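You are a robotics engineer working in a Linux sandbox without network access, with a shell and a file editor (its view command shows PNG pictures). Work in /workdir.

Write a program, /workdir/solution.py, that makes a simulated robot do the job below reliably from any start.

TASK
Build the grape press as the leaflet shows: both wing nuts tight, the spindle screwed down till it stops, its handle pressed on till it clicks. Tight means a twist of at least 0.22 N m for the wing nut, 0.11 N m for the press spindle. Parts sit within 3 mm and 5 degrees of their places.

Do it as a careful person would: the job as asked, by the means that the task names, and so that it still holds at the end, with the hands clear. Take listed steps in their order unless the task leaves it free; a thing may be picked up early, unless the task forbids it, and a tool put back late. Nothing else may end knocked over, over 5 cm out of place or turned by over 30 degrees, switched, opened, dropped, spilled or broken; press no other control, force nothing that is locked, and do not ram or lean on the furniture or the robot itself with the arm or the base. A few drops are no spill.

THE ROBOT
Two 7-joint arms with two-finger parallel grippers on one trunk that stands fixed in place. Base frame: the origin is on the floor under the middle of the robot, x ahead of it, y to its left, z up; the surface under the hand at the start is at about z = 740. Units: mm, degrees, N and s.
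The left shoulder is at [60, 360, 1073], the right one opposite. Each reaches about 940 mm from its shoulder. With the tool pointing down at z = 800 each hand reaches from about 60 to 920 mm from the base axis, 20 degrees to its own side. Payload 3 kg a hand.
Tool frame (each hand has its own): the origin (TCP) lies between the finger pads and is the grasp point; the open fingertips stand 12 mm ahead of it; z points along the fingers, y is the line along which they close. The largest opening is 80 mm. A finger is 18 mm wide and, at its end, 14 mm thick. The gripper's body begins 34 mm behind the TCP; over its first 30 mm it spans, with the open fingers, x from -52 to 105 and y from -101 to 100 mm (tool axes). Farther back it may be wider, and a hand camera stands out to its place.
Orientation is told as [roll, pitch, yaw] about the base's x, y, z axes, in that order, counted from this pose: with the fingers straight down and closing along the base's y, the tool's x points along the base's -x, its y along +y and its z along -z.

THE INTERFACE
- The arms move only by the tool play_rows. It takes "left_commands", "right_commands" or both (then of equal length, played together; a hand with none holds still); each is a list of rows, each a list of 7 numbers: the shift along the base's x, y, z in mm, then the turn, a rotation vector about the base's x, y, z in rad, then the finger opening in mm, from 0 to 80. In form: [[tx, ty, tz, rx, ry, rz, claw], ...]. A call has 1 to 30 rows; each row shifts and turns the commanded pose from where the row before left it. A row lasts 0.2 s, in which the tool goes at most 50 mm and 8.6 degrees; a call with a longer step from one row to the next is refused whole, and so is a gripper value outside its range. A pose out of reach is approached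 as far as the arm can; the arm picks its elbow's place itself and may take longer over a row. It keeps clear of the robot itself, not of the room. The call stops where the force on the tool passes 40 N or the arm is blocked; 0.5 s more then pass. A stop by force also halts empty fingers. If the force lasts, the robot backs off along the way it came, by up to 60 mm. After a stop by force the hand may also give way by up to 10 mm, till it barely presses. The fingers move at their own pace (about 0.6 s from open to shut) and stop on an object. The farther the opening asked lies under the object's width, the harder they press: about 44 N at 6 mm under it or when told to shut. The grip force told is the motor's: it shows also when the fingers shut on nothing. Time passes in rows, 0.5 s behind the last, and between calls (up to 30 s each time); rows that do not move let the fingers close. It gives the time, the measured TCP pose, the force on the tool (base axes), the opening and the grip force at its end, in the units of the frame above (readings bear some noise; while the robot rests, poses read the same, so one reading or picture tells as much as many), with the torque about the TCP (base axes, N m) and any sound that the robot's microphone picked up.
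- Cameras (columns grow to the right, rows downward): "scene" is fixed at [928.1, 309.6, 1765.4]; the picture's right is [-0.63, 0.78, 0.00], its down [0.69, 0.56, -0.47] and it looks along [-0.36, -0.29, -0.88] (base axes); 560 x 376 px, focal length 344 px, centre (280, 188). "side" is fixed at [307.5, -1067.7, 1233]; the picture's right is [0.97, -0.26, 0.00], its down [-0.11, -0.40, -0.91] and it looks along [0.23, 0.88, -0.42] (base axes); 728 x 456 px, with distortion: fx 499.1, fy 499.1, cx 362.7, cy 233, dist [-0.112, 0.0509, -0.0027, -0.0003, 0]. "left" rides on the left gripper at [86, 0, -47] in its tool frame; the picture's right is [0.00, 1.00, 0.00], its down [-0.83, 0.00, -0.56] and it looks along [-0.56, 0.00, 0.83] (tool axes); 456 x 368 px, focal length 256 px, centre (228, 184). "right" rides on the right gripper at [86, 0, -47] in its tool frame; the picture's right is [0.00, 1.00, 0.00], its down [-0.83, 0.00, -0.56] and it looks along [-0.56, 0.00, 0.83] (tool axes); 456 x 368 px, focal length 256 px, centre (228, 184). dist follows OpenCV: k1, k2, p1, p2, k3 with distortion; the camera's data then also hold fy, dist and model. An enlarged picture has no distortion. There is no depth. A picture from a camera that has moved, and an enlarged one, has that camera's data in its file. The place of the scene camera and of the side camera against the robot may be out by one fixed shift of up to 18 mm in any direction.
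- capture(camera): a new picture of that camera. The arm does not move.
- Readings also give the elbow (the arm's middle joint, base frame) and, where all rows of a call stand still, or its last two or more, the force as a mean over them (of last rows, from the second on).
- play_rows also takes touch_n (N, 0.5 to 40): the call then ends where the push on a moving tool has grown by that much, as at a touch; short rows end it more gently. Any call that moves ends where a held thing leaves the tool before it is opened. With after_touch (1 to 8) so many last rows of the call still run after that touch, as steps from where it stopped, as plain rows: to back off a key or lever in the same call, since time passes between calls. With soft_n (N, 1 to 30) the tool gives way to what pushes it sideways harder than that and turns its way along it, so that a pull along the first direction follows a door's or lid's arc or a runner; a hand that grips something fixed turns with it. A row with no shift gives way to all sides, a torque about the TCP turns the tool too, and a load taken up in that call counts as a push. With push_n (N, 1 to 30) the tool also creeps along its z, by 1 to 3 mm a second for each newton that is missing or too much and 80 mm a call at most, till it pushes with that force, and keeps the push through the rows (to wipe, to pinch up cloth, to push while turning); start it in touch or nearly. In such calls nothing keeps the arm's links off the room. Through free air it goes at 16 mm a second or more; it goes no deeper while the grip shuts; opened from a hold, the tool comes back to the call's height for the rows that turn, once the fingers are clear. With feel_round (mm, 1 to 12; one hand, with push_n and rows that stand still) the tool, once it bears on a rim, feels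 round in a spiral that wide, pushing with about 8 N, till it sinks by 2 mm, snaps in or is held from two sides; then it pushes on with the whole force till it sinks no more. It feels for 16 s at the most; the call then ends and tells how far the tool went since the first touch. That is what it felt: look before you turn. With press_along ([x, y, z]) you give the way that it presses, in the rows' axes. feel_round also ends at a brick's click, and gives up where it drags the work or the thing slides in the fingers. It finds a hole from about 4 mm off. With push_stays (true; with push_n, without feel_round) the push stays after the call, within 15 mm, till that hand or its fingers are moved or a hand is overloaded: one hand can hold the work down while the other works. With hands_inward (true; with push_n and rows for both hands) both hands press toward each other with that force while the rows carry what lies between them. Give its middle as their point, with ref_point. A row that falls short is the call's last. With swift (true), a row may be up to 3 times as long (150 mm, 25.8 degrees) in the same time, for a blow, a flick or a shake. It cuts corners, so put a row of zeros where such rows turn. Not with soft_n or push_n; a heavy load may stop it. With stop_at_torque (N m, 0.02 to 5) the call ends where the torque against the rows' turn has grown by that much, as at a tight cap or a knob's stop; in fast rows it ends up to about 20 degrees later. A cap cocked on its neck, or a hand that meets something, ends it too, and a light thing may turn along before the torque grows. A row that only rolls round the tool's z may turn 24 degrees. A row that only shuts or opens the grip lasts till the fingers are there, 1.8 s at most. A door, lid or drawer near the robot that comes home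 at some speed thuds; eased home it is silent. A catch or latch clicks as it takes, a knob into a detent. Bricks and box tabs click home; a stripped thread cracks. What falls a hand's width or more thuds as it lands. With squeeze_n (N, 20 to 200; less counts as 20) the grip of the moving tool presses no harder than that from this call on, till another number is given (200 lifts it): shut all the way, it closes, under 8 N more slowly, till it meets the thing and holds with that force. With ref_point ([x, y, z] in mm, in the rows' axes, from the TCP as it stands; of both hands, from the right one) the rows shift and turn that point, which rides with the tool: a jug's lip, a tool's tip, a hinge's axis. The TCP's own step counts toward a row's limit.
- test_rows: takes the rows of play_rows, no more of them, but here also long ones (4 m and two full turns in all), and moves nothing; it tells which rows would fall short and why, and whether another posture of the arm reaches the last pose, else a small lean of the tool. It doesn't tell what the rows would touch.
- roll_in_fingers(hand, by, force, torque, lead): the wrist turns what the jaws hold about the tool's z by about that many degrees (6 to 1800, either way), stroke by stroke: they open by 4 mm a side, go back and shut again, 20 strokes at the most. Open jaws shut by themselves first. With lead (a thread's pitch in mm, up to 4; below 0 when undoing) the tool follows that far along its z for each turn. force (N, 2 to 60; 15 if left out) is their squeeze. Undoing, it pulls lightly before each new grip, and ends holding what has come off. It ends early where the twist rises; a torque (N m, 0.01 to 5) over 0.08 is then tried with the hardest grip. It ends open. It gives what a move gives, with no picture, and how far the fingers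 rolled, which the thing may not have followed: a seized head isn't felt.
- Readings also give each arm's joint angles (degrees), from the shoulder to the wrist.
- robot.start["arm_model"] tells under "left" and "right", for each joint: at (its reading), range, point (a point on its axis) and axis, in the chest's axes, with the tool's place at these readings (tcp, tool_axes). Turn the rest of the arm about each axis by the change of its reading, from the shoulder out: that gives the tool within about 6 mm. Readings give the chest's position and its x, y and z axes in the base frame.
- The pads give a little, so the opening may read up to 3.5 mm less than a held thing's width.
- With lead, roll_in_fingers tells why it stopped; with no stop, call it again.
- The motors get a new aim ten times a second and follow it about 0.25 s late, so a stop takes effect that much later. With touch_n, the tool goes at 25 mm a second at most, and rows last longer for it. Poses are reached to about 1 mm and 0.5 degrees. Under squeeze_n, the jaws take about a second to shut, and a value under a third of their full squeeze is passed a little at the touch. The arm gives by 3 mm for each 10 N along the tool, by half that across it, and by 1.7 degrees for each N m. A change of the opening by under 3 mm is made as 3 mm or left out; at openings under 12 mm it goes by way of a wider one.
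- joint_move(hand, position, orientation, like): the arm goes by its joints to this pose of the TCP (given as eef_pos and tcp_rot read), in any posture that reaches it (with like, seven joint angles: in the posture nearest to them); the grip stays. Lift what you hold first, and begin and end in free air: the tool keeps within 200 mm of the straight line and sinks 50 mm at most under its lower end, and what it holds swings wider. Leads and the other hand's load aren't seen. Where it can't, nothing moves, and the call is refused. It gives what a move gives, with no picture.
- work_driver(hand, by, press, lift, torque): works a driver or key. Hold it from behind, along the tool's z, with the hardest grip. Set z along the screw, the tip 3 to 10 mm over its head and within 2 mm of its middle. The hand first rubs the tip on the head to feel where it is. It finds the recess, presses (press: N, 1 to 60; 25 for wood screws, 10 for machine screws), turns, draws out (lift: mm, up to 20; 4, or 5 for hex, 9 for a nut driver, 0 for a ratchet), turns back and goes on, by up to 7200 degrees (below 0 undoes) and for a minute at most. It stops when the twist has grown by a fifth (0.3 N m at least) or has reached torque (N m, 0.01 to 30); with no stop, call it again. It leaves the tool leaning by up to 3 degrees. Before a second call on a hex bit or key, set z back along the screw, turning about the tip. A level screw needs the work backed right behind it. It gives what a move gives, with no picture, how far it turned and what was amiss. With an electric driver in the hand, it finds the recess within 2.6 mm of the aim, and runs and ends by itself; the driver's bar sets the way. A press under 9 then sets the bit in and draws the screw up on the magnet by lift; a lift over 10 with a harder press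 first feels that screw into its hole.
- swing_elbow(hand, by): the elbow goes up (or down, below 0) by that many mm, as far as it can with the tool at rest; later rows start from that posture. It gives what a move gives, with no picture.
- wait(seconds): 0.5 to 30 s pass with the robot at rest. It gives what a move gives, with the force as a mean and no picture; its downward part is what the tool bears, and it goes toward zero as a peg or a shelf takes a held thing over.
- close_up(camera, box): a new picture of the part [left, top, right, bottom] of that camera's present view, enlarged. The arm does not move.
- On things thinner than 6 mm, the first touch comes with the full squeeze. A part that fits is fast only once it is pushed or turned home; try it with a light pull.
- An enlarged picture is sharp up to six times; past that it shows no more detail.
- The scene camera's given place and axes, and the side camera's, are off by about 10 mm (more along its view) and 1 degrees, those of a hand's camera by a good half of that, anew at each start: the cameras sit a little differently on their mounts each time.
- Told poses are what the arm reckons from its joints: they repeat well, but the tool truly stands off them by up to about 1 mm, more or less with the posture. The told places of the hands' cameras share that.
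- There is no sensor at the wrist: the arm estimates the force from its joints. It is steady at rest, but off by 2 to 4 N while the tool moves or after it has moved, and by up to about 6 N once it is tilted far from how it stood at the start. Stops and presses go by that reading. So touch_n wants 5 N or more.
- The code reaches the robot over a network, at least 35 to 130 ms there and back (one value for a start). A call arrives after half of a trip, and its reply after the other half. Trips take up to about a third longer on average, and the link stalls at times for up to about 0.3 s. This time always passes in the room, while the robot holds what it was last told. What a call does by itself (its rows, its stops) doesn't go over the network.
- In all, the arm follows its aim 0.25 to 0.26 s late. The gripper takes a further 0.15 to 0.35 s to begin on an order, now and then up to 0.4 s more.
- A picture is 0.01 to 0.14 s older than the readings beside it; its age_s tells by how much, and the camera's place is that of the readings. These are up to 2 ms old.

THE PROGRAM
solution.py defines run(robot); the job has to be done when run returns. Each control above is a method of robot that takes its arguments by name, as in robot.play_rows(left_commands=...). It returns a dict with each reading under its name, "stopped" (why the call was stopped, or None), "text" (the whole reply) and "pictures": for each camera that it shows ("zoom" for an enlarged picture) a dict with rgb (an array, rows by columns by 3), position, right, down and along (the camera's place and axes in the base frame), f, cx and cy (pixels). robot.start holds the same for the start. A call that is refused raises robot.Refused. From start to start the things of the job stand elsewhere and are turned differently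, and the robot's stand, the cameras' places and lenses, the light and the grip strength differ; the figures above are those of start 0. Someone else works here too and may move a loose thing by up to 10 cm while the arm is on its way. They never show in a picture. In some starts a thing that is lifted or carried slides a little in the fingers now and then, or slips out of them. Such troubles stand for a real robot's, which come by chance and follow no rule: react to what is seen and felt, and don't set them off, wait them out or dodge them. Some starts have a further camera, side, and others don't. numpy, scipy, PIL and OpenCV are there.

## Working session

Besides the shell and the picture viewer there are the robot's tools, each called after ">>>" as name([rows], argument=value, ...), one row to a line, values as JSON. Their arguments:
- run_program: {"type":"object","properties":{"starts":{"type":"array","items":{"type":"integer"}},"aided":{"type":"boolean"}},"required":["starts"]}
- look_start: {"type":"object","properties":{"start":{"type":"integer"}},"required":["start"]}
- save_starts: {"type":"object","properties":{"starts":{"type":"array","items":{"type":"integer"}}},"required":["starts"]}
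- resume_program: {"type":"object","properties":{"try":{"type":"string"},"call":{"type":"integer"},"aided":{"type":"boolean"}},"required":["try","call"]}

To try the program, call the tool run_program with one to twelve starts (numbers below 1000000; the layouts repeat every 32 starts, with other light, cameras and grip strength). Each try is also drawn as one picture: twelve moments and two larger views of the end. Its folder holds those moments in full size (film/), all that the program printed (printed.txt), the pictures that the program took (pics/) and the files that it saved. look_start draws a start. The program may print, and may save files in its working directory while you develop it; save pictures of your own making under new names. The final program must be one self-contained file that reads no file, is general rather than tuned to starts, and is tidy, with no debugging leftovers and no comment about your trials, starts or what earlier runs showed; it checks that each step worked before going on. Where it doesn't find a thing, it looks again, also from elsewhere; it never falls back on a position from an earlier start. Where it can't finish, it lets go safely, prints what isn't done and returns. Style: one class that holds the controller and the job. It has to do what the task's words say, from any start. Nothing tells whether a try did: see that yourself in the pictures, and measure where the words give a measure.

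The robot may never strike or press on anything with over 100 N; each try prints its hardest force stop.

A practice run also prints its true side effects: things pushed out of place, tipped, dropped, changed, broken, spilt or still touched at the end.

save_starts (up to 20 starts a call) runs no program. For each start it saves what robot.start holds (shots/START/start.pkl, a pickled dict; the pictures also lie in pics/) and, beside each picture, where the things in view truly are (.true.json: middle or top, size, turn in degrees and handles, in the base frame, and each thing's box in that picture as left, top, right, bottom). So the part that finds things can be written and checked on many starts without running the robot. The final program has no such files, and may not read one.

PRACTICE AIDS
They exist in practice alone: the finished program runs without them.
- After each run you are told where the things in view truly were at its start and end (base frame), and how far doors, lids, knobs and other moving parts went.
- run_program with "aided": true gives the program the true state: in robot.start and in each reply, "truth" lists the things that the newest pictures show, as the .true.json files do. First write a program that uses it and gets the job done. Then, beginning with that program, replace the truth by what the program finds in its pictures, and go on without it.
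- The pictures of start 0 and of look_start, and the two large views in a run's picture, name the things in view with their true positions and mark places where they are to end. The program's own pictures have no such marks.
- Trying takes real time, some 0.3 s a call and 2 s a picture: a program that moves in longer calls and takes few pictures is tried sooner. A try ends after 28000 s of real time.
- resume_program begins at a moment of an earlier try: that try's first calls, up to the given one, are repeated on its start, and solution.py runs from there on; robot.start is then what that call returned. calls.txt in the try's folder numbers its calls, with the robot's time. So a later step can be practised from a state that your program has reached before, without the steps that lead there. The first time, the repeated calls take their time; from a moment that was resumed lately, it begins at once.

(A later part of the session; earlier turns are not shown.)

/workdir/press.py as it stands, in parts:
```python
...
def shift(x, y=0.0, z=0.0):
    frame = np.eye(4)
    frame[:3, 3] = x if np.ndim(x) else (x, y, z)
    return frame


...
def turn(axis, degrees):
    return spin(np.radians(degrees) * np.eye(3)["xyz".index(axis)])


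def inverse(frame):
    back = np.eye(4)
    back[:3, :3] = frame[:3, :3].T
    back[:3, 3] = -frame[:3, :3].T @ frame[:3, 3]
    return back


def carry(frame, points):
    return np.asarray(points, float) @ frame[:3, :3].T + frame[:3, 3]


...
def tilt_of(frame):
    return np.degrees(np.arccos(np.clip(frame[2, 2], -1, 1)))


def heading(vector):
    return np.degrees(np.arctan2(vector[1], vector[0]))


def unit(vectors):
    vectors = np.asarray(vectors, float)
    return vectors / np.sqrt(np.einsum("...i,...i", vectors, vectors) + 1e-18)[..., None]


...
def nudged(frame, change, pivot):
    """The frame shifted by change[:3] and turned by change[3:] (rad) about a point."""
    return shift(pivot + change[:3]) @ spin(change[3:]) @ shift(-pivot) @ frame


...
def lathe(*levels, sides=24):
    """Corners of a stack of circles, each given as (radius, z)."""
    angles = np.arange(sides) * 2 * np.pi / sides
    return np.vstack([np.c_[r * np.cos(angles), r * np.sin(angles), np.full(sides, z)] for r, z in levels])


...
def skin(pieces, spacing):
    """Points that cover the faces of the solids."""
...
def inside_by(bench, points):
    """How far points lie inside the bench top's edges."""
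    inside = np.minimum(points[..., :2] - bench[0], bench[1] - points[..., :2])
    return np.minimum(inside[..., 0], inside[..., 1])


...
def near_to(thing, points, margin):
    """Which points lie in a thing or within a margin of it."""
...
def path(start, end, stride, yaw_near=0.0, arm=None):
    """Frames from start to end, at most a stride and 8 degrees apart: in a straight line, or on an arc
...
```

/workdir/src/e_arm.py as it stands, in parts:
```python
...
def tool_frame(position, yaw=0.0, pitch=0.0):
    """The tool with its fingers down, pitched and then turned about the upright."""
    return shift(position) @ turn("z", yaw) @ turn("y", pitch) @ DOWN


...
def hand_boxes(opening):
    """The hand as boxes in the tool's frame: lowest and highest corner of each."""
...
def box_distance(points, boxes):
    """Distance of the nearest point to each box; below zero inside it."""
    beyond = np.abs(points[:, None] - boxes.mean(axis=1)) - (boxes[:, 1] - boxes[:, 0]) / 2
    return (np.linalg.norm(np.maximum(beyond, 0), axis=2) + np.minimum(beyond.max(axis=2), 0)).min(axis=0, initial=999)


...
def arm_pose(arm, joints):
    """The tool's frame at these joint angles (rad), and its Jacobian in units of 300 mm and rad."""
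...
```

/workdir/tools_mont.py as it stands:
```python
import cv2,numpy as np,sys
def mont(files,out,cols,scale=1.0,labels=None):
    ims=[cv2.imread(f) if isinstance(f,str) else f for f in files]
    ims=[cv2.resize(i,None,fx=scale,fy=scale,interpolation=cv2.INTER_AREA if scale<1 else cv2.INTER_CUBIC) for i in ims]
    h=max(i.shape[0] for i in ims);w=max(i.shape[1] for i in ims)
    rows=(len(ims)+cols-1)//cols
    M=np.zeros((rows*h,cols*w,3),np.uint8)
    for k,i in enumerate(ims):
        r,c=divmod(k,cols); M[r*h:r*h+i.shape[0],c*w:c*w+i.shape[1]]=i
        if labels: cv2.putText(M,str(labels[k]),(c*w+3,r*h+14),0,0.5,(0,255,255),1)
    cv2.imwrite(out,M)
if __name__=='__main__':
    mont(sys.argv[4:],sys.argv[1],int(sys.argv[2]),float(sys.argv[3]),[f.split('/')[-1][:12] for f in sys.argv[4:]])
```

```bash
cd /workdir; cat src/e_arm.py src/g_robot.py solution.py dev.py
```

```text
# The hand and the arm.

DOWN = np.diag([-1.0, 1.0, -1.0, 1.0])
HANDS = ("left", "right")
SIDE = {"left": 1, "right": -1}
CAMERA, SIGHT = np.array([86.0, 0, -47]), np.array([-0.56, 0, 0.83])


def tool_frame(position, yaw=0.0, pitch=0.0):
    """The tool with its fingers down, pitched and then turned about the upright."""
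    return shift(position) @ turn("z", yaw) @ turn("y", pitch) @ DOWN


def tool_for_camera(position, yaw, pitch):
    """The tool's frame that puts its camera at a place."""
    return tool_frame(position, yaw, pitch) @ shift(-CAMERA)


def tool_for_sight(target, distance, yaw, pitch):
    """The tool's frame whose camera looks at a point from a distance."""
    return tool_frame(target, yaw, pitch) @ shift(-CAMERA - distance * SIGHT)


def hand_boxes(opening):
    """The hand as boxes in the tool's frame: lowest and highest corner of each."""
    half = opening / 2
    finger = [((-9, half, -7), (9, half + 14.5, 11.8)), ((-10, half + 2, -16), (10, half + 20, -7)),
              ((-11, half + 2, -35), (11, half + 26.5, -16))]
    other = [((low[0], -high[1], low[2]), (high[0], -low[1], high[2])) for low, high in finger]
    body = [((-20, -101, -64), (20, 101, -34)), ((-32, -104, -130), (32, 104, -64)), ((-52, -16, -84), (-20, 16, -44)),
            ((73, -14, -85), (110, 14, -48)), ((30, -7, -100), (73, 7, -68)), ((-52, -92, -160), (62, 92, -108)),
            ((-65, -65, -270), (65, 65, -160))]
    return np.array(finger + other + body, float)


def finger_shapes():
    """What one finger hides from the hand's camera, for each side, with the jaws shut."""
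    pad = [(x, y, z) for x in (-9.5, 9.5) for y in (0.3, 15) for z in (-7, 11.5)]
    root = [(x, y, z) for x in (-11, 11) for y, z in ((3, -7), (15, -7), (10, -35), (27, -35), (27, -24))]
    return {side: shape(*[solid(np.multiply(part, (1, side, 1)), ANY, drawn=False) for part in (pad, root)], spacing=20)
            for side in (-1, 1)}


FINGERS = finger_shapes()


def box_distance(points, boxes):
    """Distance of the nearest point to each box; below zero inside it."""
    beyond = np.abs(points[:, None] - boxes.mean(axis=1)) - (boxes[:, 1] - boxes[:, 0]) / 2
    return (np.linalg.norm(np.maximum(beyond, 0), axis=2) + np.minimum(beyond.max(axis=2), 0)).min(axis=0, initial=999)


def box_corners(boxes):
    choice = np.array([(i, j, k) for i in (0, 1) for j in (0, 1) for k in (0, 1)])
    return boxes[:, choice, np.arange(3)]


def arm_of(model, chest):
    tool = shift(np.add(model["tcp"], chest))
    tool[:3, :3] = Rotation.from_matrix(np.transpose(model["tool_axes"])).as_matrix()
    points = np.add(model["point"], chest)
    return Item(at=np.radians(model["at"]), limits=np.radians(model["range"]), points=points, axes=unit(model["axis"]),
                tool=tool, shoulder=points[0])


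def arm_pose(arm, joints):
    """The tool's frame at these joint angles (rad), and its Jacobian in units of 300 mm and rad."""
    turns = Rotation.from_rotvec(arm.axes * (joints - arm.at)[:, None]).as_matrix()
    rotation, offset, axes, points = np.eye(3), np.zeros(3), [], []
    for point, axis, step in zip(arm.points, arm.axes, turns):
        axes.append(rotation @ axis)
        points.append(rotation @ point + offset)
        rotation = rotation @ step
        offset = points[-1] - rotation @ point
    frame = shift(rotation @ arm.tool[:3, 3] + offset)
    frame[:3, :3] = rotation @ arm.tool[:3, :3]
    return frame, np.r_[np.cross(axes, frame[:3, 3] - points).T / 300, np.transpose(axes)]


def lean_and_yaw(frame):
    """The tool's orientation as a yaw followed by a lean about a level axis (rotation vector)."""
    axis = np.cross((0, 0, -1), frame[:3, 2])
    lean = unit(axis) * np.arctan2(np.linalg.norm(axis), -frame[2, 2])
    return lean, heading(-(spin(-lean) @ frame)[:3, 0])


def bearing(arm, frame):
    """Direction from the shoulder to the wrist."""
    return heading(carry(frame, (0, 0, -207)) - arm.shoulder)


def posture_for(arm, side, frame, margin=6.0):
    """Joint angles (rad) of an easy posture that reaches the frame, or None."""
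    if np.linalg.norm(carry(frame, (0, 0, -207)) - arm.shoulder) > 810:
        return None
    toward = bearing(arm, frame)
    roll = wrap(side * (lean_and_yaw(frame)[1] - toward) + 45) - 45
    joints = np.radians([-side * toward, 20, 0, 110, 0, 50, roll])
    low, high = arm.limits[:, 0] + np.radians(margin), arm.limits[:, 1] - np.radians(margin)
    low[3] = np.radians(31)
    for _ in range(40):
        joints = np.clip(joints, low, high)
        now, jacobian = arm_pose(arm, joints)
        miss = np.r_[(frame[:3, 3] - now[:3, 3]) / 300, rotvec_of(frame @ inverse(now))]
        if np.abs(miss).max() < 0.002:
            return joints
        step = jacobian.T @ np.linalg.solve(jacobian @ jacobian.T + 0.001 * np.eye(6), miss)
        joints = joints + step / max(1, np.abs(step).max() / 0.4)
    return None


def path(start, end, stride, yaw_near=0.0, arm=None):
    """Frames from start to end, at most a stride and 8 degrees apart: in a straight line, or on an arc
    round an arm's shoulder.  Of the ways to turn, the change of yaw nearest to yaw_near is taken."""
    centre, sweep = (arm.shoulder, wrap(bearing(arm, end) - bearing(arm, start))) if arm else (np.zeros(3), 0.0)
    end = nudged(end, np.radians([0, 0, 0, 0, 0, -sweep]), centre)
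    (lean_a, yaw_a), (lean_b, yaw_b) = lean_and_yaw(start), lean_and_yaw(end)
    yaw = yaw_near + wrap(yaw_b - yaw_a - yaw_near)

    def frame_at(t):
        frame = tool_frame((0, 0, 0), yaw_a + t * yaw)
        frame = shift(start[:3, 3] + t * (end[:3, 3] - start[:3, 3])) @ spin(lean_a + t * (lean_b - lean_a)) @ frame
        return nudged(frame, np.radians([0, 0, 0, 0, 0, t * sweep]), centre)

    samples = [frame_at(t) for t in np.linspace(0, 1, 9)]
    pace = max(max(gap_between(a, b) / stride, angle_between(a, b) / 8) for a, b in zip(samples, samples[1:]))
    count = max(1, int(np.ceil(8 * pace)))
    return [frame_at(k / count) for k in range(1, count + 1)]


def rows_of(start, frames, opening):
    return [[*map(float, b[:3, 3] - a[:3, 3]), *map(float, rotvec_of(b @ inverse(a))), float(opening)]
            for a, b in zip([start] + frames, frames)]


# Camera stops of the survey as (x, y, yaw) from the press base, for the left hand and mirrored for the right.
SURVEY = [(-250, 490, -40), (-250, 260, 0), (-60, 350, 0), (-10, 540, -90), (170, 440, -140), (130, 230, -175),
          (120, 260, -70), (30, 130, 55), (-220, 60, 50), (-150, 230, -80)]
# Views of the base that calibrate a camera: the hand's yaw from the arm's direction, its pitch and the distance.
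CALIBRATION = [(-180, 5, 330), (-115, 25, 290), (-45, 0, 340), (25, 15, 300), (90, 10, 330)]


class PressBuilder:
    """Builds the grape press with the robot's two hands, one at work at a time."""

    def __init__(self, robot):
        self.robot = robot
        self.reading = dict(robot.start)
        self.arms = {hand: arm_of(robot.start["arm_model"][hand], robot.start["chest position"]) for hand in HANDS}
        self.opening = {hand: 80.0 for hand in HANDS}
        self.mount = {hand: np.eye(4) for hand in HANDS}
        self.tint = {hand: bench_tint([robot.start["pictures"][hand]]) for hand in HANDS}

    # Moving.

    def call(self, control, **arguments):
        reply = getattr(self.robot, control)(**arguments)
        self.reading.update(reply)
        return reply

    def pose(self, hand):
        rotation = Rotation.from_euler("xyz", self.reading[hand + "_tcp_rot"], degrees=True)
        return shift(self.reading[hand + "_eef_pos"]) @ spin(rotation.as_rotvec()) @ DOWN

    def joints(self, hand):
        return np.array(self.reading[hand + "_joint angles"])

    def play(self, hand, frames, rest=0, **options):
        """Moves the tool through the frames.  Tells why it was stopped, or None."""
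        rows = rows_of(self.pose(hand), frames, self.opening[hand]) + [[0.0] * 6 + [self.opening[hand]]] * rest
        for first in range(0, len(rows), 30):
            stopped = self.call("play_rows", **{hand + "_commands": rows[first:first + 30]}, **options)["stopped"]
            if stopped:
                return stopped
        return None

    def posture(self, hand, frame):
        return posture_for(self.arms[hand], SIDE[hand], frame)

    def swing(self, hand, start, goal):
        """The way round the shoulder on which the wrist stays within its range."""
        posture = self.posture(hand, goal)
        roll = 0.0 if posture is None else np.degrees(posture[6]) - self.joints(hand)[6]
        return path(start, goal, 45, SIDE[hand] * roll, self.arms[hand])

    def within_reach(self, hand, frame):
        """The frame, moved toward or away from the shoulder as far as the arm needs."""
        outward = turn("z", bearing(self.arms[hand], frame))[:3, 0]
        moved = (shift(outward * step) @ frame for step in sorted(range(-400, 201, 20), key=abs))
        return next((near for near in moved if posture_for(self.arms[hand], SIDE[hand], near, 12) is not None), None)

    def travel(self, hand, goal, rest=0):
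        return self.play(hand, self.swing(hand, self.pose(hand), goal), rest)

    def park(self, hand):
        self.travel(hand, tool_frame((250, 680 * SIDE[hand], 1130), 0))

    # Looking.

    def view_of(self, hand, picture):
        view = make_view(picture, self.tint[hand], self.mount[hand])
        view.hand, view.tool, view.gap = hand, self.pose(hand), self.reading[hand + "_finger_gap"]
        return view

    def snap(self, hand):
        return self.view_of(hand, self.call("capture", camera=hand)["pictures"][hand])

    def enlarge(self, hand, box):
        return self.view_of(hand, self.call("close_up", camera=hand, box=[float(v) for v in box])["pictures"]["zoom"])

    def tiles(self, hand):
        return [self.enlarge(hand, (left, top, left + 228, top + 184)) for left in (0, 228) for top in (0, 184)]

    def zoom_on(self, view, points, border=6):
        """An enlarged picture of the part of a view that holds the points."""
        pixels = np.clip(project(view, points)[0], 0, view.size)
        low, high = pixels.min(0) - border, pixels.max(0) + border
        size = view.size * np.clip(((high - low) / view.size).max(), 1 / 5, 1)
        corner = np.clip((low + high - size) / 2, 0, view.size - size)
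        return view if size[0] > 0.85 * view.size[0] else self.enlarge(view.hand, (*corner, *(corner + size)))
import sys,os,time; sys.path.insert(0,'/workdir')
os.environ['OMP_NUM_THREADS']='1'
from press import *
import pickle
def run(robot):
    t0=time.time()
    j=PressBuilder(robot); S={'start':{k:v for k,v in robot.start.items() if k!='pictures'},'stops':[],'calib':[],'first':[]}
    n=int(os.getcwd().split('start')[-1].split('/')[0])
    def note(h,goal):
        print(h,np.round(goal[:3,3]),'miss %.1f %.1f'%(gap_between(goal,j.pose(h)),angle_between(goal,j.pose(h))),j.joints(h).tolist(),j.reading['clock'],file=log)
        if gap_between(goal,j.pose(h))>3: print('miss',h,goal[:3,3])
    log=open('log.txt','w')
    j.park('right')
    j.travel('left',tool_for_camera((530,30,1290),0,32),2)
    v=j.snap('left'); S['first']=v
    X,Y=np.meshgrid(np.arange(250,850,4.),np.arange(-350,450,4.)); Pt=np.dstack([X,Y,0*X+797])
    uv,_=project(v,Pt); ok=in_picture(v,uv)
    red=paint_likeness(RED,tones(smoothed(v.rgb,1))-np.r_[v.bench[0],bench_tint([dict(rgb=v.rgb)])]).astype(np.float32)
    r=np.hypot(*np.mgrid[-28:29,-28:29]); k=(r<19)/(r<19).sum()-((r>22)&(r<28))/((r>22)&(r<28)).sum()
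    sc=cv2.filter2D(ok*cv2.remap(red,uv.astype(np.float32),None,1),-1,k); B=Pt.reshape(-1,3)[np.argmax(sc)]; print('base',B,sc.max())
    S['B']=B
    for h in HANDS:
        s=SIDE[h]
        def survey():
          for x,y,yaw in (SURVEY if h=='right' else SURVEY[::-1]):
            goal=j.within_reach(h,tool_for_camera((B[0]+x,B[1]+s*y,1135),s*yaw,14))
            if goal is None: print('none',h,x,y,yaw); continue
            r=j.travel(h,goal,2); note(h,goal)
            if r: print('stopped',r)
            S['stops'].append([j.snap(h)]+j.tiles(h))
        def calib():
          az=s*heading(B-j.arms[h].shoulder)
          for yaw,pitch,dist in (CALIBRATION if h=='right' else CALIBRATION[::-1]):
            goal=tool_for_sight(B,dist,s*(az+yaw),pitch)
            goal[2,3]=max(goal[2,3],1030)
            goal=j.within_reach(h,goal)
            if goal is None: print('none',h,yaw); continue
            r=j.travel(h,goal,3); note(h,goal)
            if r: print('stopped',r)
            v=j.snap(h)
            S['calib'].append([v,j.zoom_on(v,B+lathe((85,0)))])
        for f in ((calib,survey) if h=='left' else (survey,calib)): f()
        j.park(h)
    pickle.dump(S,open(f'/workdir/data/survey{n}.pkl','wb'))
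    print('clock',j.reading['clock'],'real',round(time.time()-t0),time.strftime('%T'))
"""development helpers: builds press.py from src/, overlays, ortho pictures"""
import glob,os,sys,pickle,importlib
import numpy as np,cv2
def build(out='/workdir/press.py'):
    s=''.join(open(f).read() for f in sorted(glob.glob('/workdir/src/*.py')))
    if not os.path.exists(out) or open(out).read()!=s: open(out,'w').write(s)
    return s
build()
sys.path.insert(0,'/workdir')
import press as P
from tools_mont import mont
def overlay(view,things,others=(),scale=2,color=(0,255,0),img=None):
    im=cv2.resize(view.rgb[...,::-1],None,fx=scale,fy=scale,interpolation=cv2.INTER_CUBIC) if img is None else img
    for body,frame in things:
        s=P.visible_edges(view,body,frame,others,3000)
        for p,r in zip(s.pixels,s.rim):
            cv2.circle(im,tuple(np.round(((p+.5)*scale-.5)*8).astype(int).tolist()),6,color if r else (255,255,0),-1,cv2.LINE_AA,3)
    return im
def ortho(view,frame,half,res=0.25,grid=10):
    """picture on the xy plane of frame; x right, y up"""
    hx,hy=np.broadcast_to(half,2)
    X,Y=np.meshgrid(np.arange(-hx,hx+res/2,res),np.arange(hy,-hy-res/2,-res))
    uv,_=P.project(view,P.carry(frame,np.dstack([X,Y,0*X])))
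    im=cv2.remap(view.rgb[...,::-1],uv.astype(np.float32),None,cv2.INTER_CUBIC).copy()
    o=im.copy()
    for x in np.arange(-(hx//grid)*grid,hx+1,grid):
        c=int(round((x+hx)/res)); cv2.line(o,(c,0),(c,im.shape[0]),(255,255,0),1); cv2.putText(im,str(int(x)),(c+2,12),0,.35,(0,255,255),1)
    for y in np.arange(-(hy//grid)*grid,hy+1,grid):
        c=int(round((hy-y)/res)); cv2.line(o,(0,c),(im.shape[1],c),(255,255,0),1); cv2.putText(im,str(int(y)),(2,c-2),0,.35,(0,255,255),1)
    return cv2.addWeighted(im,.75,o,.25,0)
def show(T):
    return '(%.1f %.1f %.1f y%.1f t%.1f)'%(*T[:3,3],P.heading(T[:3,0]) if P.tilt_of(T)<45 else P.heading(T[:3,2]),P.tilt_of(T))
```

View /workdir/start0/pics/000_scene.png

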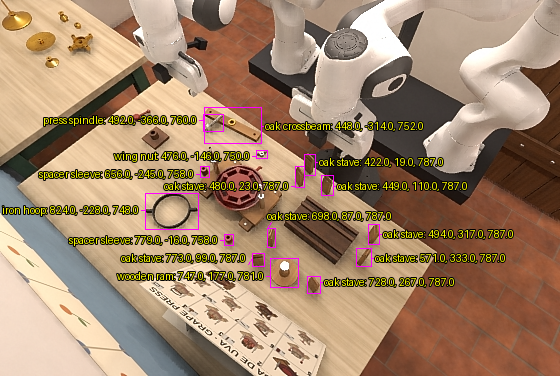

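```bash
cd /workdir; ls pics tmp/*.png runs | head -120 | tr '\n' ' '; cat tmp/det_a.txt tmp/det_b.txt; python -c "
import json
d=json.load(open('start0/pics/000_scene.true.json')) if __import__('os').path.exists('start0/pics/000_scene.true.json') else json.load(open('shots/0/pics/000_scene.true.json'))
print(d.keys())
for t in d['things'][:16]: print(t)
"
```

```text
tmp/m.png tmp/m2.png tmp/m3.png  pics:  runs: 002_start1 004_start7 005_start7 006_start7 007_start7 008_start7 009_start0 009_start1 009_start5 010_start0 010_start1 010_start10 010_start11 010_start2 010_start3 010_start4 010_start5 010_start6 010_start7 010_start8 010_start9 011_start12 011_start14 011_start15 011_start17 011_start18 011_start19 011_start22 011_start25 011_start26 011_start27 011_start28 011_start30 dict_keys(['time_s', 'things'])
{'name': 'oak stave', 'centre': [728.0, 267.0, 787.0], 'size': [30.0, 14.0, 95.0], 'yaw': -107.0, 'tilt': 0, 'foot_top_z': [740.0, 835.0], 'box': [307, 276, 320, 293]}
{'name': 'oak stave', 'centre': [571.0, 333.0, 787.0], 'size': [30.0, 14.0, 95.0], 'yaw': 1.0, 'tilt': 0, 'foot_top_z': [740.0, 835.0], 'box': [356, 248, 371, 266]}
{'name': 'oak stave', 'centre': [480.0, 23.0, 787.0], 'size': [30.0, 14.0, 95.0], 'yaw': 68.0, 'tilt': 0, 'foot_top_z': [740.0, 835.0], 'box': [295, 166, 304, 187]}
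{'name': 'oak stave', 'centre': [494.0, 317.0, 787.0], 'size': [30.0, 14.0, 95.0], 'yaw': 36.0, 'tilt': 0, 'foot_top_z': [740.0, 835.0], 'box': [368, 224, 379, 244]}
{'name': 'oak stave', 'centre': [449.0, 110.0, 787.0], 'size': [30.0, 14.0, 95.0], 'yaw': 80.0, 'tilt': 0, 'foot_top_z': [740.0, 835.0], 'box': [321, 175, 333, 195]}
{'name': 'oak stave', 'centre': [773.0, 99.0, 787.0], 'size': [30.0, 14.0, 95.0], 'yaw': -43.0, 'tilt': 0, 'foot_top_z': [740.0, 835.0], 'box': [252, 253, 264, 266]}
{'name': 'oak stave', 'centre': [422.0, 19.0, 787.0], 'size': [30.0, 14.0, 95.0], 'yaw': -101.0, 'tilt': 0, 'foot_top_z': [740.0, 835.0], 'box': [304, 154, 315, 175]}
{'name': 'oak stave', 'centre': [698.0, 87.0, 787.0], 'size': [30.0, 14.0, 95.0], 'yaw': 23.0, 'tilt': 0, 'foot_top_z': [740.0, 835.0], 'box': [267, 228, 275, 247]}
{'name': 'wooden ram', 'centre': [747.0, 177.0, 781.0], 'size': [82.0, 82.0, 82.0], 'yaw': -173.0, 'tilt': 0, 'foot_top_z': [740.0, 822.0], 'box': [270, 258, 298, 287]}
{'name': 'iron hoop', 'centre': [824.0, -228.0, 748.0], 'size': [120.0, 164.0, 16.0], 'yaw': 42.0, 'tilt': 0, 'foot_top_z': [740.0, 756.0], 'box': [145, 193, 198, 229]}
{'name': 'spacer sleeve', 'centre': [779.0, -16.0, 758.0], 'size': [23.0, 23.0, 36.0], 'yaw': -32.0, 'tilt': 0, 'foot_top_z': [740.0, 776.0], 'box': [224, 234, 233, 245]}
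{'name': 'spacer sleeve', 'centre': [656.0, -245.0, 758.0], 'size': [23.0, 23.0, 36.0], 'yaw': -83.0, 'tilt': 0, 'foot_top_z': [740.0, 776.0], 'box': [200, 166, 209, 177]}
{'name': 'oak crossbeam', 'centre': [448.0, -314.0, 752.0], 'size': [232.0, 34.0, 24.0], 'yaw': -82.0, 'tilt': 0, 'foot_top_z': [740.0, 764.0], 'box': [204, 107, 261, 143]}
{'name': 'wing nut', 'centre': [476.0, -146.0, 750.0], 'size': [38.0, 18.0, 21.0], 'yaw': -31.0, 'tilt': 0, 'foot_top_z': [740.0, 761.0], 'box': [256, 150, 267, 158]}
{'name': 'wing nut', 'centre': [602.0, -250.0, 750.0], 'size': [38.0, 18.0, 21.0], 'yaw': 140.0, 'tilt': 0, 'foot_top_z': [740.0, 761.0]}
{'name': 'press spindle', 'centre': [492.0, -366.0, 760.0], 'size': [27.0, 27.0, 86.0], 'yaw': -56.0, 'tilt': 104, 'foot_top_z': [734.0, 786.0], 'box': [203, 114, 223, 131]}
```

```bash
sleep 120; cd /workdir; cat tmp/det_a.txt tmp/det_b.txt; python - <<'E'
import pickle,numpy as np
s=pickle.load(open('shots/0/start.pkl','rb'))
print(s.keys())
m=s['arm_model']['left']
for k in m: print(k,np.round(m[k],2).tolist())
E
```

```text
12 left (587.7 -149.3 741.0 y0.1 t0.0) 0.65
12 right (586.6 -150.9 739.4 y-0.0 t0.0) 0.71
12 24s [-236. -602.  454.  598.] le:0.70 [ram 0.43 e0.3 t0/0] ha:0.72 st:0.54 ra:0.38 [spindle* 0.39 e2.4 t98/99] 
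14 left (586.5 50.8 740.7 y0.0 t0.0) 0.64
14 right (586.8 50.7 740.4 y0.0 t0.0) 0.69
14 24s [-236. -596.  454.  598.] le:0.61 [stave* 0.48 e15.6 t96/84] ha:0.68 st:0.58 ra:0.49 
15 left (537.0 -99.7 739.5 y0.1 t0.0) 0.59
15 right (536.9 -100.2 740.4 y-0.0 t0.0) 0.73
15 27s [-242. -602.  454.  598.] le:0.68 ha:0.74 st:0.52 ra:0.39 
17 left (437.5 99.2 740.0 y-0.0 t0.0) 0.64
17 right (437.7 99.9 740.1 y-0.1 t0.0) 0.68
17 24s [-236. -596.  454.  598.] le:0.63 ha:0.65 st:0.51 ra:0.41 
18 left (536.0 -100.1 739.9 y-0.0 t0.0) 0.60
18 right (536.4 -99.7 739.1 y0.0 t0.0) 0.69
18 22s [-236. -596.  454.  598.] le:0.68 ha:0.67 st:0.49 ra:0.40 [spindle* 0.46 e1.1 t102/102] 
19 left (487.4 49.9 740.7 y-0.0 t0.0) 0.68
19 right (486.5 50.0 739.6 y-0.0 t0.0) 0.70
19 23s [-236. -596.  454.  598.] le:0.65 ha:0.69 st:0.52 ra:0.41 [spindle* 0.49 e0.9 t107/106] 
22 left (635.6 99.2 741.2 y-0.1 t0.0) 0.68
22 right (636.5 99.6 740.6 y-0.0 t0.0) 0.71
22 24s [-236. -596.  454.  598.] le:0.63 ha:0.71 st:0.47 ra:0.46 [spindle* 0.50 e1.1 t103/103] 
25 left (587.8 50.0 740.5 y-0.0 t0.0) 0.63
25 right (587.2 50.1 740.3 y-0.0 t0.0) 0.73
25 25s [-236. -596.  454.  598.] le:0.62 ha:0.73 st:0.53 ra:0.44 
26 left (586.5 -50.3 740.3 y-0.0 t0.0) 0.63
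26 right (587.1 -50.4 739.6 y-0.1 t0.0) 0.72
26 24s [-236. -596.  454.  598.] le:0.67 ha:0.68 st:0.56 ra:0.44 
27 left (587.5 99.8 741.0 y-0.0 t0.0) 0.63
27 right (586.3 100.2 739.9 y0.0 t0.0) 0.70
27 23s [-236. -596.  454.  598.] le:0.66 [stave 0.43 e16.7 t90/90] ha:0.71 st:0.55 ra:0.43 
28 left (635.3 0.1 741.4 y-0.1 t0.0) 0.64
28 right (635.4 0.2 739.8 y-0.1 t0.0) 0.64
28 25s [-236. -596.  448.  598.] le:0.70 [stave* 0.68 e3.2 t0/0] ha:0.65 [sleeve 0.40 e3.0 t0/0] st:0.59 ra:0.46 [spindle* 0.37 e3.5 t91/96] MISSING ['nut']
30 left (637.1 -0.5 740.4 y0.0 t0.0) 0.63
30 right (636.2 -0.7 739.2 y-0.0 t0.0) 0.66
30 25s [-242. -596.  454.  598.] le:0.75 ha:0.68 st:0.50 ra:0.41 
dict_keys(['stopped', 'text', 'clock', 'left_eef_pos', 'left_tcp_rot', 'left_force', 'left_ft_torque', 'left_finger_gap', 'left_grip_force', 'left_joint angles', 'left_elbow', 'right_eef_pos', 'right_tcp_rot', 'right_force', 'right_ft_torque', 'right_finger_gap', 'right_grip_force', 'right_joint angles', 'right_elbow', 'chest position', 'chest axes', 'pictures', 'arm_model'])
at [23.61, -5.78, 5.58, 122.29, 0.62, 63.49, 28.83]
range [[-164.0, 164.0], [-99.0, 99.0], [-164.0, 164.0], [6.0, 174.0], [-164.0, 164.0], [-33.0, 179.0], [-209.0, 119.0]]
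point [[60.0, 360.0, 0.0], [60.0, 360.0, 0.0], [30.8, 372.7, 314.4], [102.5, 332.7, 322.7], [435.2, 148.2, 224.9], [435.2, 148.2, 224.9], [512.2, 105.7, 117.9]]
axis [[0.0, 0.0, -1.0], [0.4, 0.92, 0.0], [0.09, -0.04, -0.99], [0.49, 0.87, 0.01], [-0.78, 0.43, 0.45], [0.48, 0.88, 0.0], [0.0, -0.0, 1.0]]Traceback (most recent call last):
  File "<stdin>", line 5, in <module>
    return _wrapfunc(a, 'round', decimals=decimals, out=out)
    return _wrapit(obj, method, *args, **kwds)
    result = getattr(arr, method)(*args, **kwds)
numpy._core._exceptions._UFuncOutputCastingError: Cannot cast ufunc 'multiply' output from dtype('float64') to dtype('bool') with casting rule 'same_kind'
```

```bash
cd /workdir; cat > src/f_plan.py <<'E'


# Grips, and the room that the hand has for them.

ROUND = tuple(range(0, 360, 15))
# For each kind, best first: the spot between the pads, the yaws of the jaws, the width, and the
# steepest pitch at which the grip serves to mount the part.
GRIPS = {
    "stave": [((0, 0, 68), (0, 180), 14, 16), ((0, 0, 64), (90, 270), 30, -1),
              ((0, 0, 45), (0, 180), 14, -1), ((0, 0, 45), (90, 270), 30, -1)],
    "ram": [((0, 0, 64), ROUND, 22, 16), ((0, 0, 52), ROUND, 22, -1)],
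    "hoop": [((0, 73, 10), (90, 270), 8, 16), ((0, -73, 10), (90, 270), 8, 16),
             *[(carry(turn("z", yaw), (0, 58, 10)), (yaw, yaw + 180), 5, -1) for yaw in (45, 90, 135, 225, 270, 315)]],
    "sleeve": [((0, 0, 36.5), ROUND, 23, 16), ((0, 0, 24), ROUND, 23, 53)],
    "beam": [((0, 0, 12), (0, 180), 34, 16), ((25, 0, 12), (0, 180), 34, 8), ((-25, 0, 12), (0, 180), 34, 8)],
    "nut": [((0, 0, 15), (90, 270), 38, 8), ((0, 0, 8), (0, 180, -22, 22, 158, 202), 18, -1)],
    "spindle": [((0, 0, 67), ROUND, 27, 0)],
    "handle": [((0, 0, 12), (0, 180), 24, 0), ((0, 0, 12), (-25, 25, 155, 205), 24, -1)],
}
# The yaws by which a kind looks the same.
ALIKE = {"ram": ROUND, "sleeve": ROUND, "spindle": ROUND}
MARGINS, CELL, CORNER, CELLS = (3, 6, 12, 21), 1.5, np.array([-200.0, -1100.0]), np.array([1000, 1470])
CARRY_Z = BENCH_Z + 115


def box_skin(boxes, spacing):
    points = []
    for low, high in boxes:
        counts = np.ceil((high - low) / spacing).astype(int)
        steps = np.indices(counts + 1).reshape(3, -1).T
        points.append(low + steps[((steps == 0) | (steps == counts)).any(axis=1)] * (high - low) / counts)
    return np.vstack(points)


@cache
def hand_skin(opening):
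    """Points on the fingers and on the rest of the hand."""
    boxes = hand_boxes(opening)
    return box_skin(boxes[:6], 4), box_skin(boxes[6:], 8)


def wrist_skin(arm, joints):
    """Points round the wrist and the forearm."""
    points, axes = arm_pose(arm, joints)[2:]
    forearm = unit(points[3] - points[5])
    middles = points[5] + np.array([axes[5] * 45, axes[5] * -45, forearm * 70, forearm * 140, forearm * 210])
    return (middles[:, None] + lathe((55, 0), (48, -27), (28, -48), (0, -55), sides=12)).reshape(-1, 3)


def cells_of(points):
    return tuple(np.clip(np.round((points[:, :2] - CORNER) / CELL).astype(int), 0, CELLS - 1).T)


def relief_of(things):
    """For each margin, a map of the heights that keep that far from the things."""
    top = np.zeros(CELLS, np.uint16)
    for thing in things:
        points = carry(thing.frame, SHAPES[thing.kind].skin)
        np.maximum.at(top, cells_of(points), np.uint16(10 * points[:, 2]))
    maps = []
    for inner, margin in zip((0, *MARGINS), MARGINS):
        top = cv2.dilate(top, cv2.getStructuringElement(cv2.MORPH_ELLIPSE, (2 * round((margin - inner) / CELL) + 1,) * 2))
        maps.append(np.maximum(top / np.float32(10) + np.float32(margin / 2), np.float32(BENCH_Z + 1.2)))
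    return maps


def headroom(heights, points):
    return (points[:, 2] - heights[cells_of(points)]).min()


def hand_headroom(relief, tool, opening, grade=0):
    """How far the hand stays over a relief, with the margins of a grade from 0 to 2."""
    fingers, body = hand_skin(opening)
    return min(headroom(relief[grade], carry(tool, fingers)), headroom(relief[grade + 1], carry(tool, body) - (0, 0, 2)))


def lean_of(tool):
    return 180 - tilt_of(tool)


@cache
def all_grips(kind):
    return [Item(frame=tool_frame(spot, yaw, pitch), width=width, pitch=abs(pitch), mounts=abs(pitch) <= steepest, cost=4 * rank)
            for rank, (spot, yaws, width, steepest) in enumerate(GRIPS[kind]) for yaw in yaws for pitch in np.arange(-180, 180, 7.5)]


def grips_on(kind, frame, relief):
    """The grips that have room on a thing, each raised as far as that takes, cheapest first."""
    body, grips = SHAPES[kind], []
    for grip in all_grips(kind):
        tool = frame @ grip.frame @ shift(0, 0, -2)
        slope = np.degrees(np.arcsin(min(abs(tool[2, 1]), 1)))
        if tool[2, 2] > -0.49 or slope > 35:
            continue
        for spare in (16, 9):
            rise = max(0.0, 0.01 - hand_headroom(relief, tool, grip.width + spare))
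            raised = inverse(frame) @ shift(0, 0, rise) @ tool
            spot = carry(inverse(raised), grip.frame[:3, 3])
            if abs(spot[0]) < 7.5 and spot[2] < 9.6 and abs(spot[1]) < 2:
                gaps = box_distance(carry(inverse(raised), body.skin[::2]), hand_boxes(grip.width + 8))
                if gaps[:6].min() > 0.5 and gaps[6:].min() > 3:
                    cost = grip.cost + 0.2 * slope + 0.15 * rise + 0.3 * (16 - spare)
                    grips.append(Item(**{**vars(grip), "frame": raised, "opening": grip.width + spare, "cost": cost}))
                break
    return sorted(grips, key=lambda grip: grip.cost)


def free_spots(relief, bench, radius):
    """Places on the bench with room for a thing, and how much more room each has."""
    room = cv2.distanceTransform(np.uint8(relief[0] < BENCH_Z + 2), cv2.DIST_L2, 3) * CELL
    spots = np.mgrid[bench[0, 0]:bench[1, 0]:25, bench[0, 1]:bench[1, 1]:25].reshape(2, -1).T
    spare = np.minimum(room[cells_of(spots)], inside_by(bench, spots) - 20) - radius
    return spots[spare > 15], spare[spare > 15]


def tidied(kind, frame):
    """The same pose told in a standard way: parts with like ends have the upper end as their top,
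    and round parts have their x axis level."""
    if kind in ("hoop", "sleeve") and frame[2, 2] < -0.1:
        frame = frame @ nudged(np.eye(4), np.radians([0, 0, 0, 0, 180, 0]), SHAPES[kind].middle)
    if kind in ALIKE:
        level = np.cross(frame[:3, 2], (0, 0, 1) if tilt_of(frame) > 20 else (0, -1, 0))
        frame = frame @ turn("z", heading(level @ frame[:3, :3]))
    return frame


def lies_on(upper, lower):
    """Whether a thing is in the way of another that is lifted."""
    points = carry(upper.frame, SHAPES[upper.kind].skin)
    return any(near_to(lower, points - (0, 0, rise), 1.5).any() for rise in range(2, 60, 6))
E
python - <<'E'
import re
s=open('/workdir/src/e_arm.py').read()
s=s.replace('''    """The tool's frame at these joint angles (rad), and its Jacobian in units of 300 mm and rad."""''','''    """At these joint angles (rad): the tool's frame, its Jacobian (in 300 mm and rad), and the joints' points and axes."""''')
s=s.replace("np.transpose(axes)]\n","np.transpose(axes)], points, axes\n")
s=s.replace("now, jacobian = arm_pose(arm, joints)","now, jacobian = arm_pose(arm, joints)[:2]")
open('/workdir/src/e_arm.py','w').write(s)
E
grep -n "arm_pose" src/*.py; cat runs/011_start12/log.txt | head -5; ls runs/011_start12; head -c 1500 runs/011_start12/calls.txt
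```

```text
src/e_arm.py:68:def arm_pose(arm, joints):
src/e_arm.py:105:        now, jacobian = arm_pose(arm, joints)[:2]
src/f_plan.py:44:    points, axes = arm_pose(arm, joints)[2:]
left [ 546. -195. 1038.] miss 0.9 0.2 [43.1, 37.2, 4.9, 70.0, 7.5, 72.4, 90.4] 8.1
left [ 561. -145. 1030.] miss 0.7 0.2 [36.4, 45.3, 12.7, 55.8, -2.4, 93.1, 27.1] 11.3
left [ 585.  -50. 1032.] miss 1.0 0.2 [19.6, 23.9, 21.7, 93.4, -9.6, 64.5, -45.3] 14.5
left [ 574. -158. 1030.] miss 0.9 0.3 [31.6, 32.9, 24.3, 83.6, -41.7, 64.4, -89.6] 17.9
left [ 628. -195. 1032.] miss 1.0 0.2 [26.7, 55.3, 38.0, 48.3, -31.3, 79.1, -170.0] 21.2
calls.txt
film
film.png
log.txt
pics
printed.txt
solution.py
1 2.8 s play_rows
2 5.3 s play_rows
3 5.4 s capture
4 8.1 s play_rows
5 8.2 s capture
6 8.3 s close_up
7 11.3 s play_rows
8 11.4 s capture
9 11.5 s close_up
10 14.5 s play_rows
11 14.6 s capture
12 14.7 s close_up
13 17.9 s play_rows
14 18.0 s capture
15 18.1 s close_up
16 21.2 s play_rows
17 21.2 s capture
18 21.4 s close_up
19 26.2 s play_rows
20 26.3 s capture
21 26.4 s close_up
22 26.5 s close_up
23 26.6 s close_up
24 26.7 s close_up
25 31.1 s play_rows
26 31.2 s capture
27 31.3 s close_up
28 31.4 s close_up
29 31.5 s close_up
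30 31.6 s close_up
31 34.1 s play_rows
32 34.2 s capture
33 34.3 s close_up
34 34.4 s close_up
35 34.5 s close_up
36 34.6 s close_up
37 38.8 s play_rows
38 38.9 s capture
39 39.0 s close_up
40 39.1 s close_up
41 39.2 s close_up
42 39.3 s close_up
43 43.1 s play_rows
44 43.2 s capture
45 43.3 s close_up
46 43.4 s close_up
47 43.5 s close_up
48 43.6 s close_up
49 45.6 s play_rows
50 45.7 s capture
51 45.8 s close_up
52 45.9 s close_up
53 46.0 s close_up
54 46.1 s close_up
55 48.6 s play_rows
56 48.7 s capture
57 48.8 s close_up
58 48.9 s close_up
59 49.0 s close_up
60 49.1 s close_up
61 52.5 s play_rows
62 52.6 s capture
63 52.8 s close_up
64 52.8 s close_up
65 52.9 s close_up
66 53.0 s close_up
67 55.1 s play_rows
68 55.1 s capture
69 55.2 s close_up
70 55.4 s close_up
71 55.5 s close_up
72 55.6 s close_up
73 57.6 s play_rows
74 57.7 s capture
75 57.8 s close_up
76 57.9 s close_up
77 58.0 s close_up
78 58.1 s close_up
79 60.9 s play_rows
80 63.1 s pl
```

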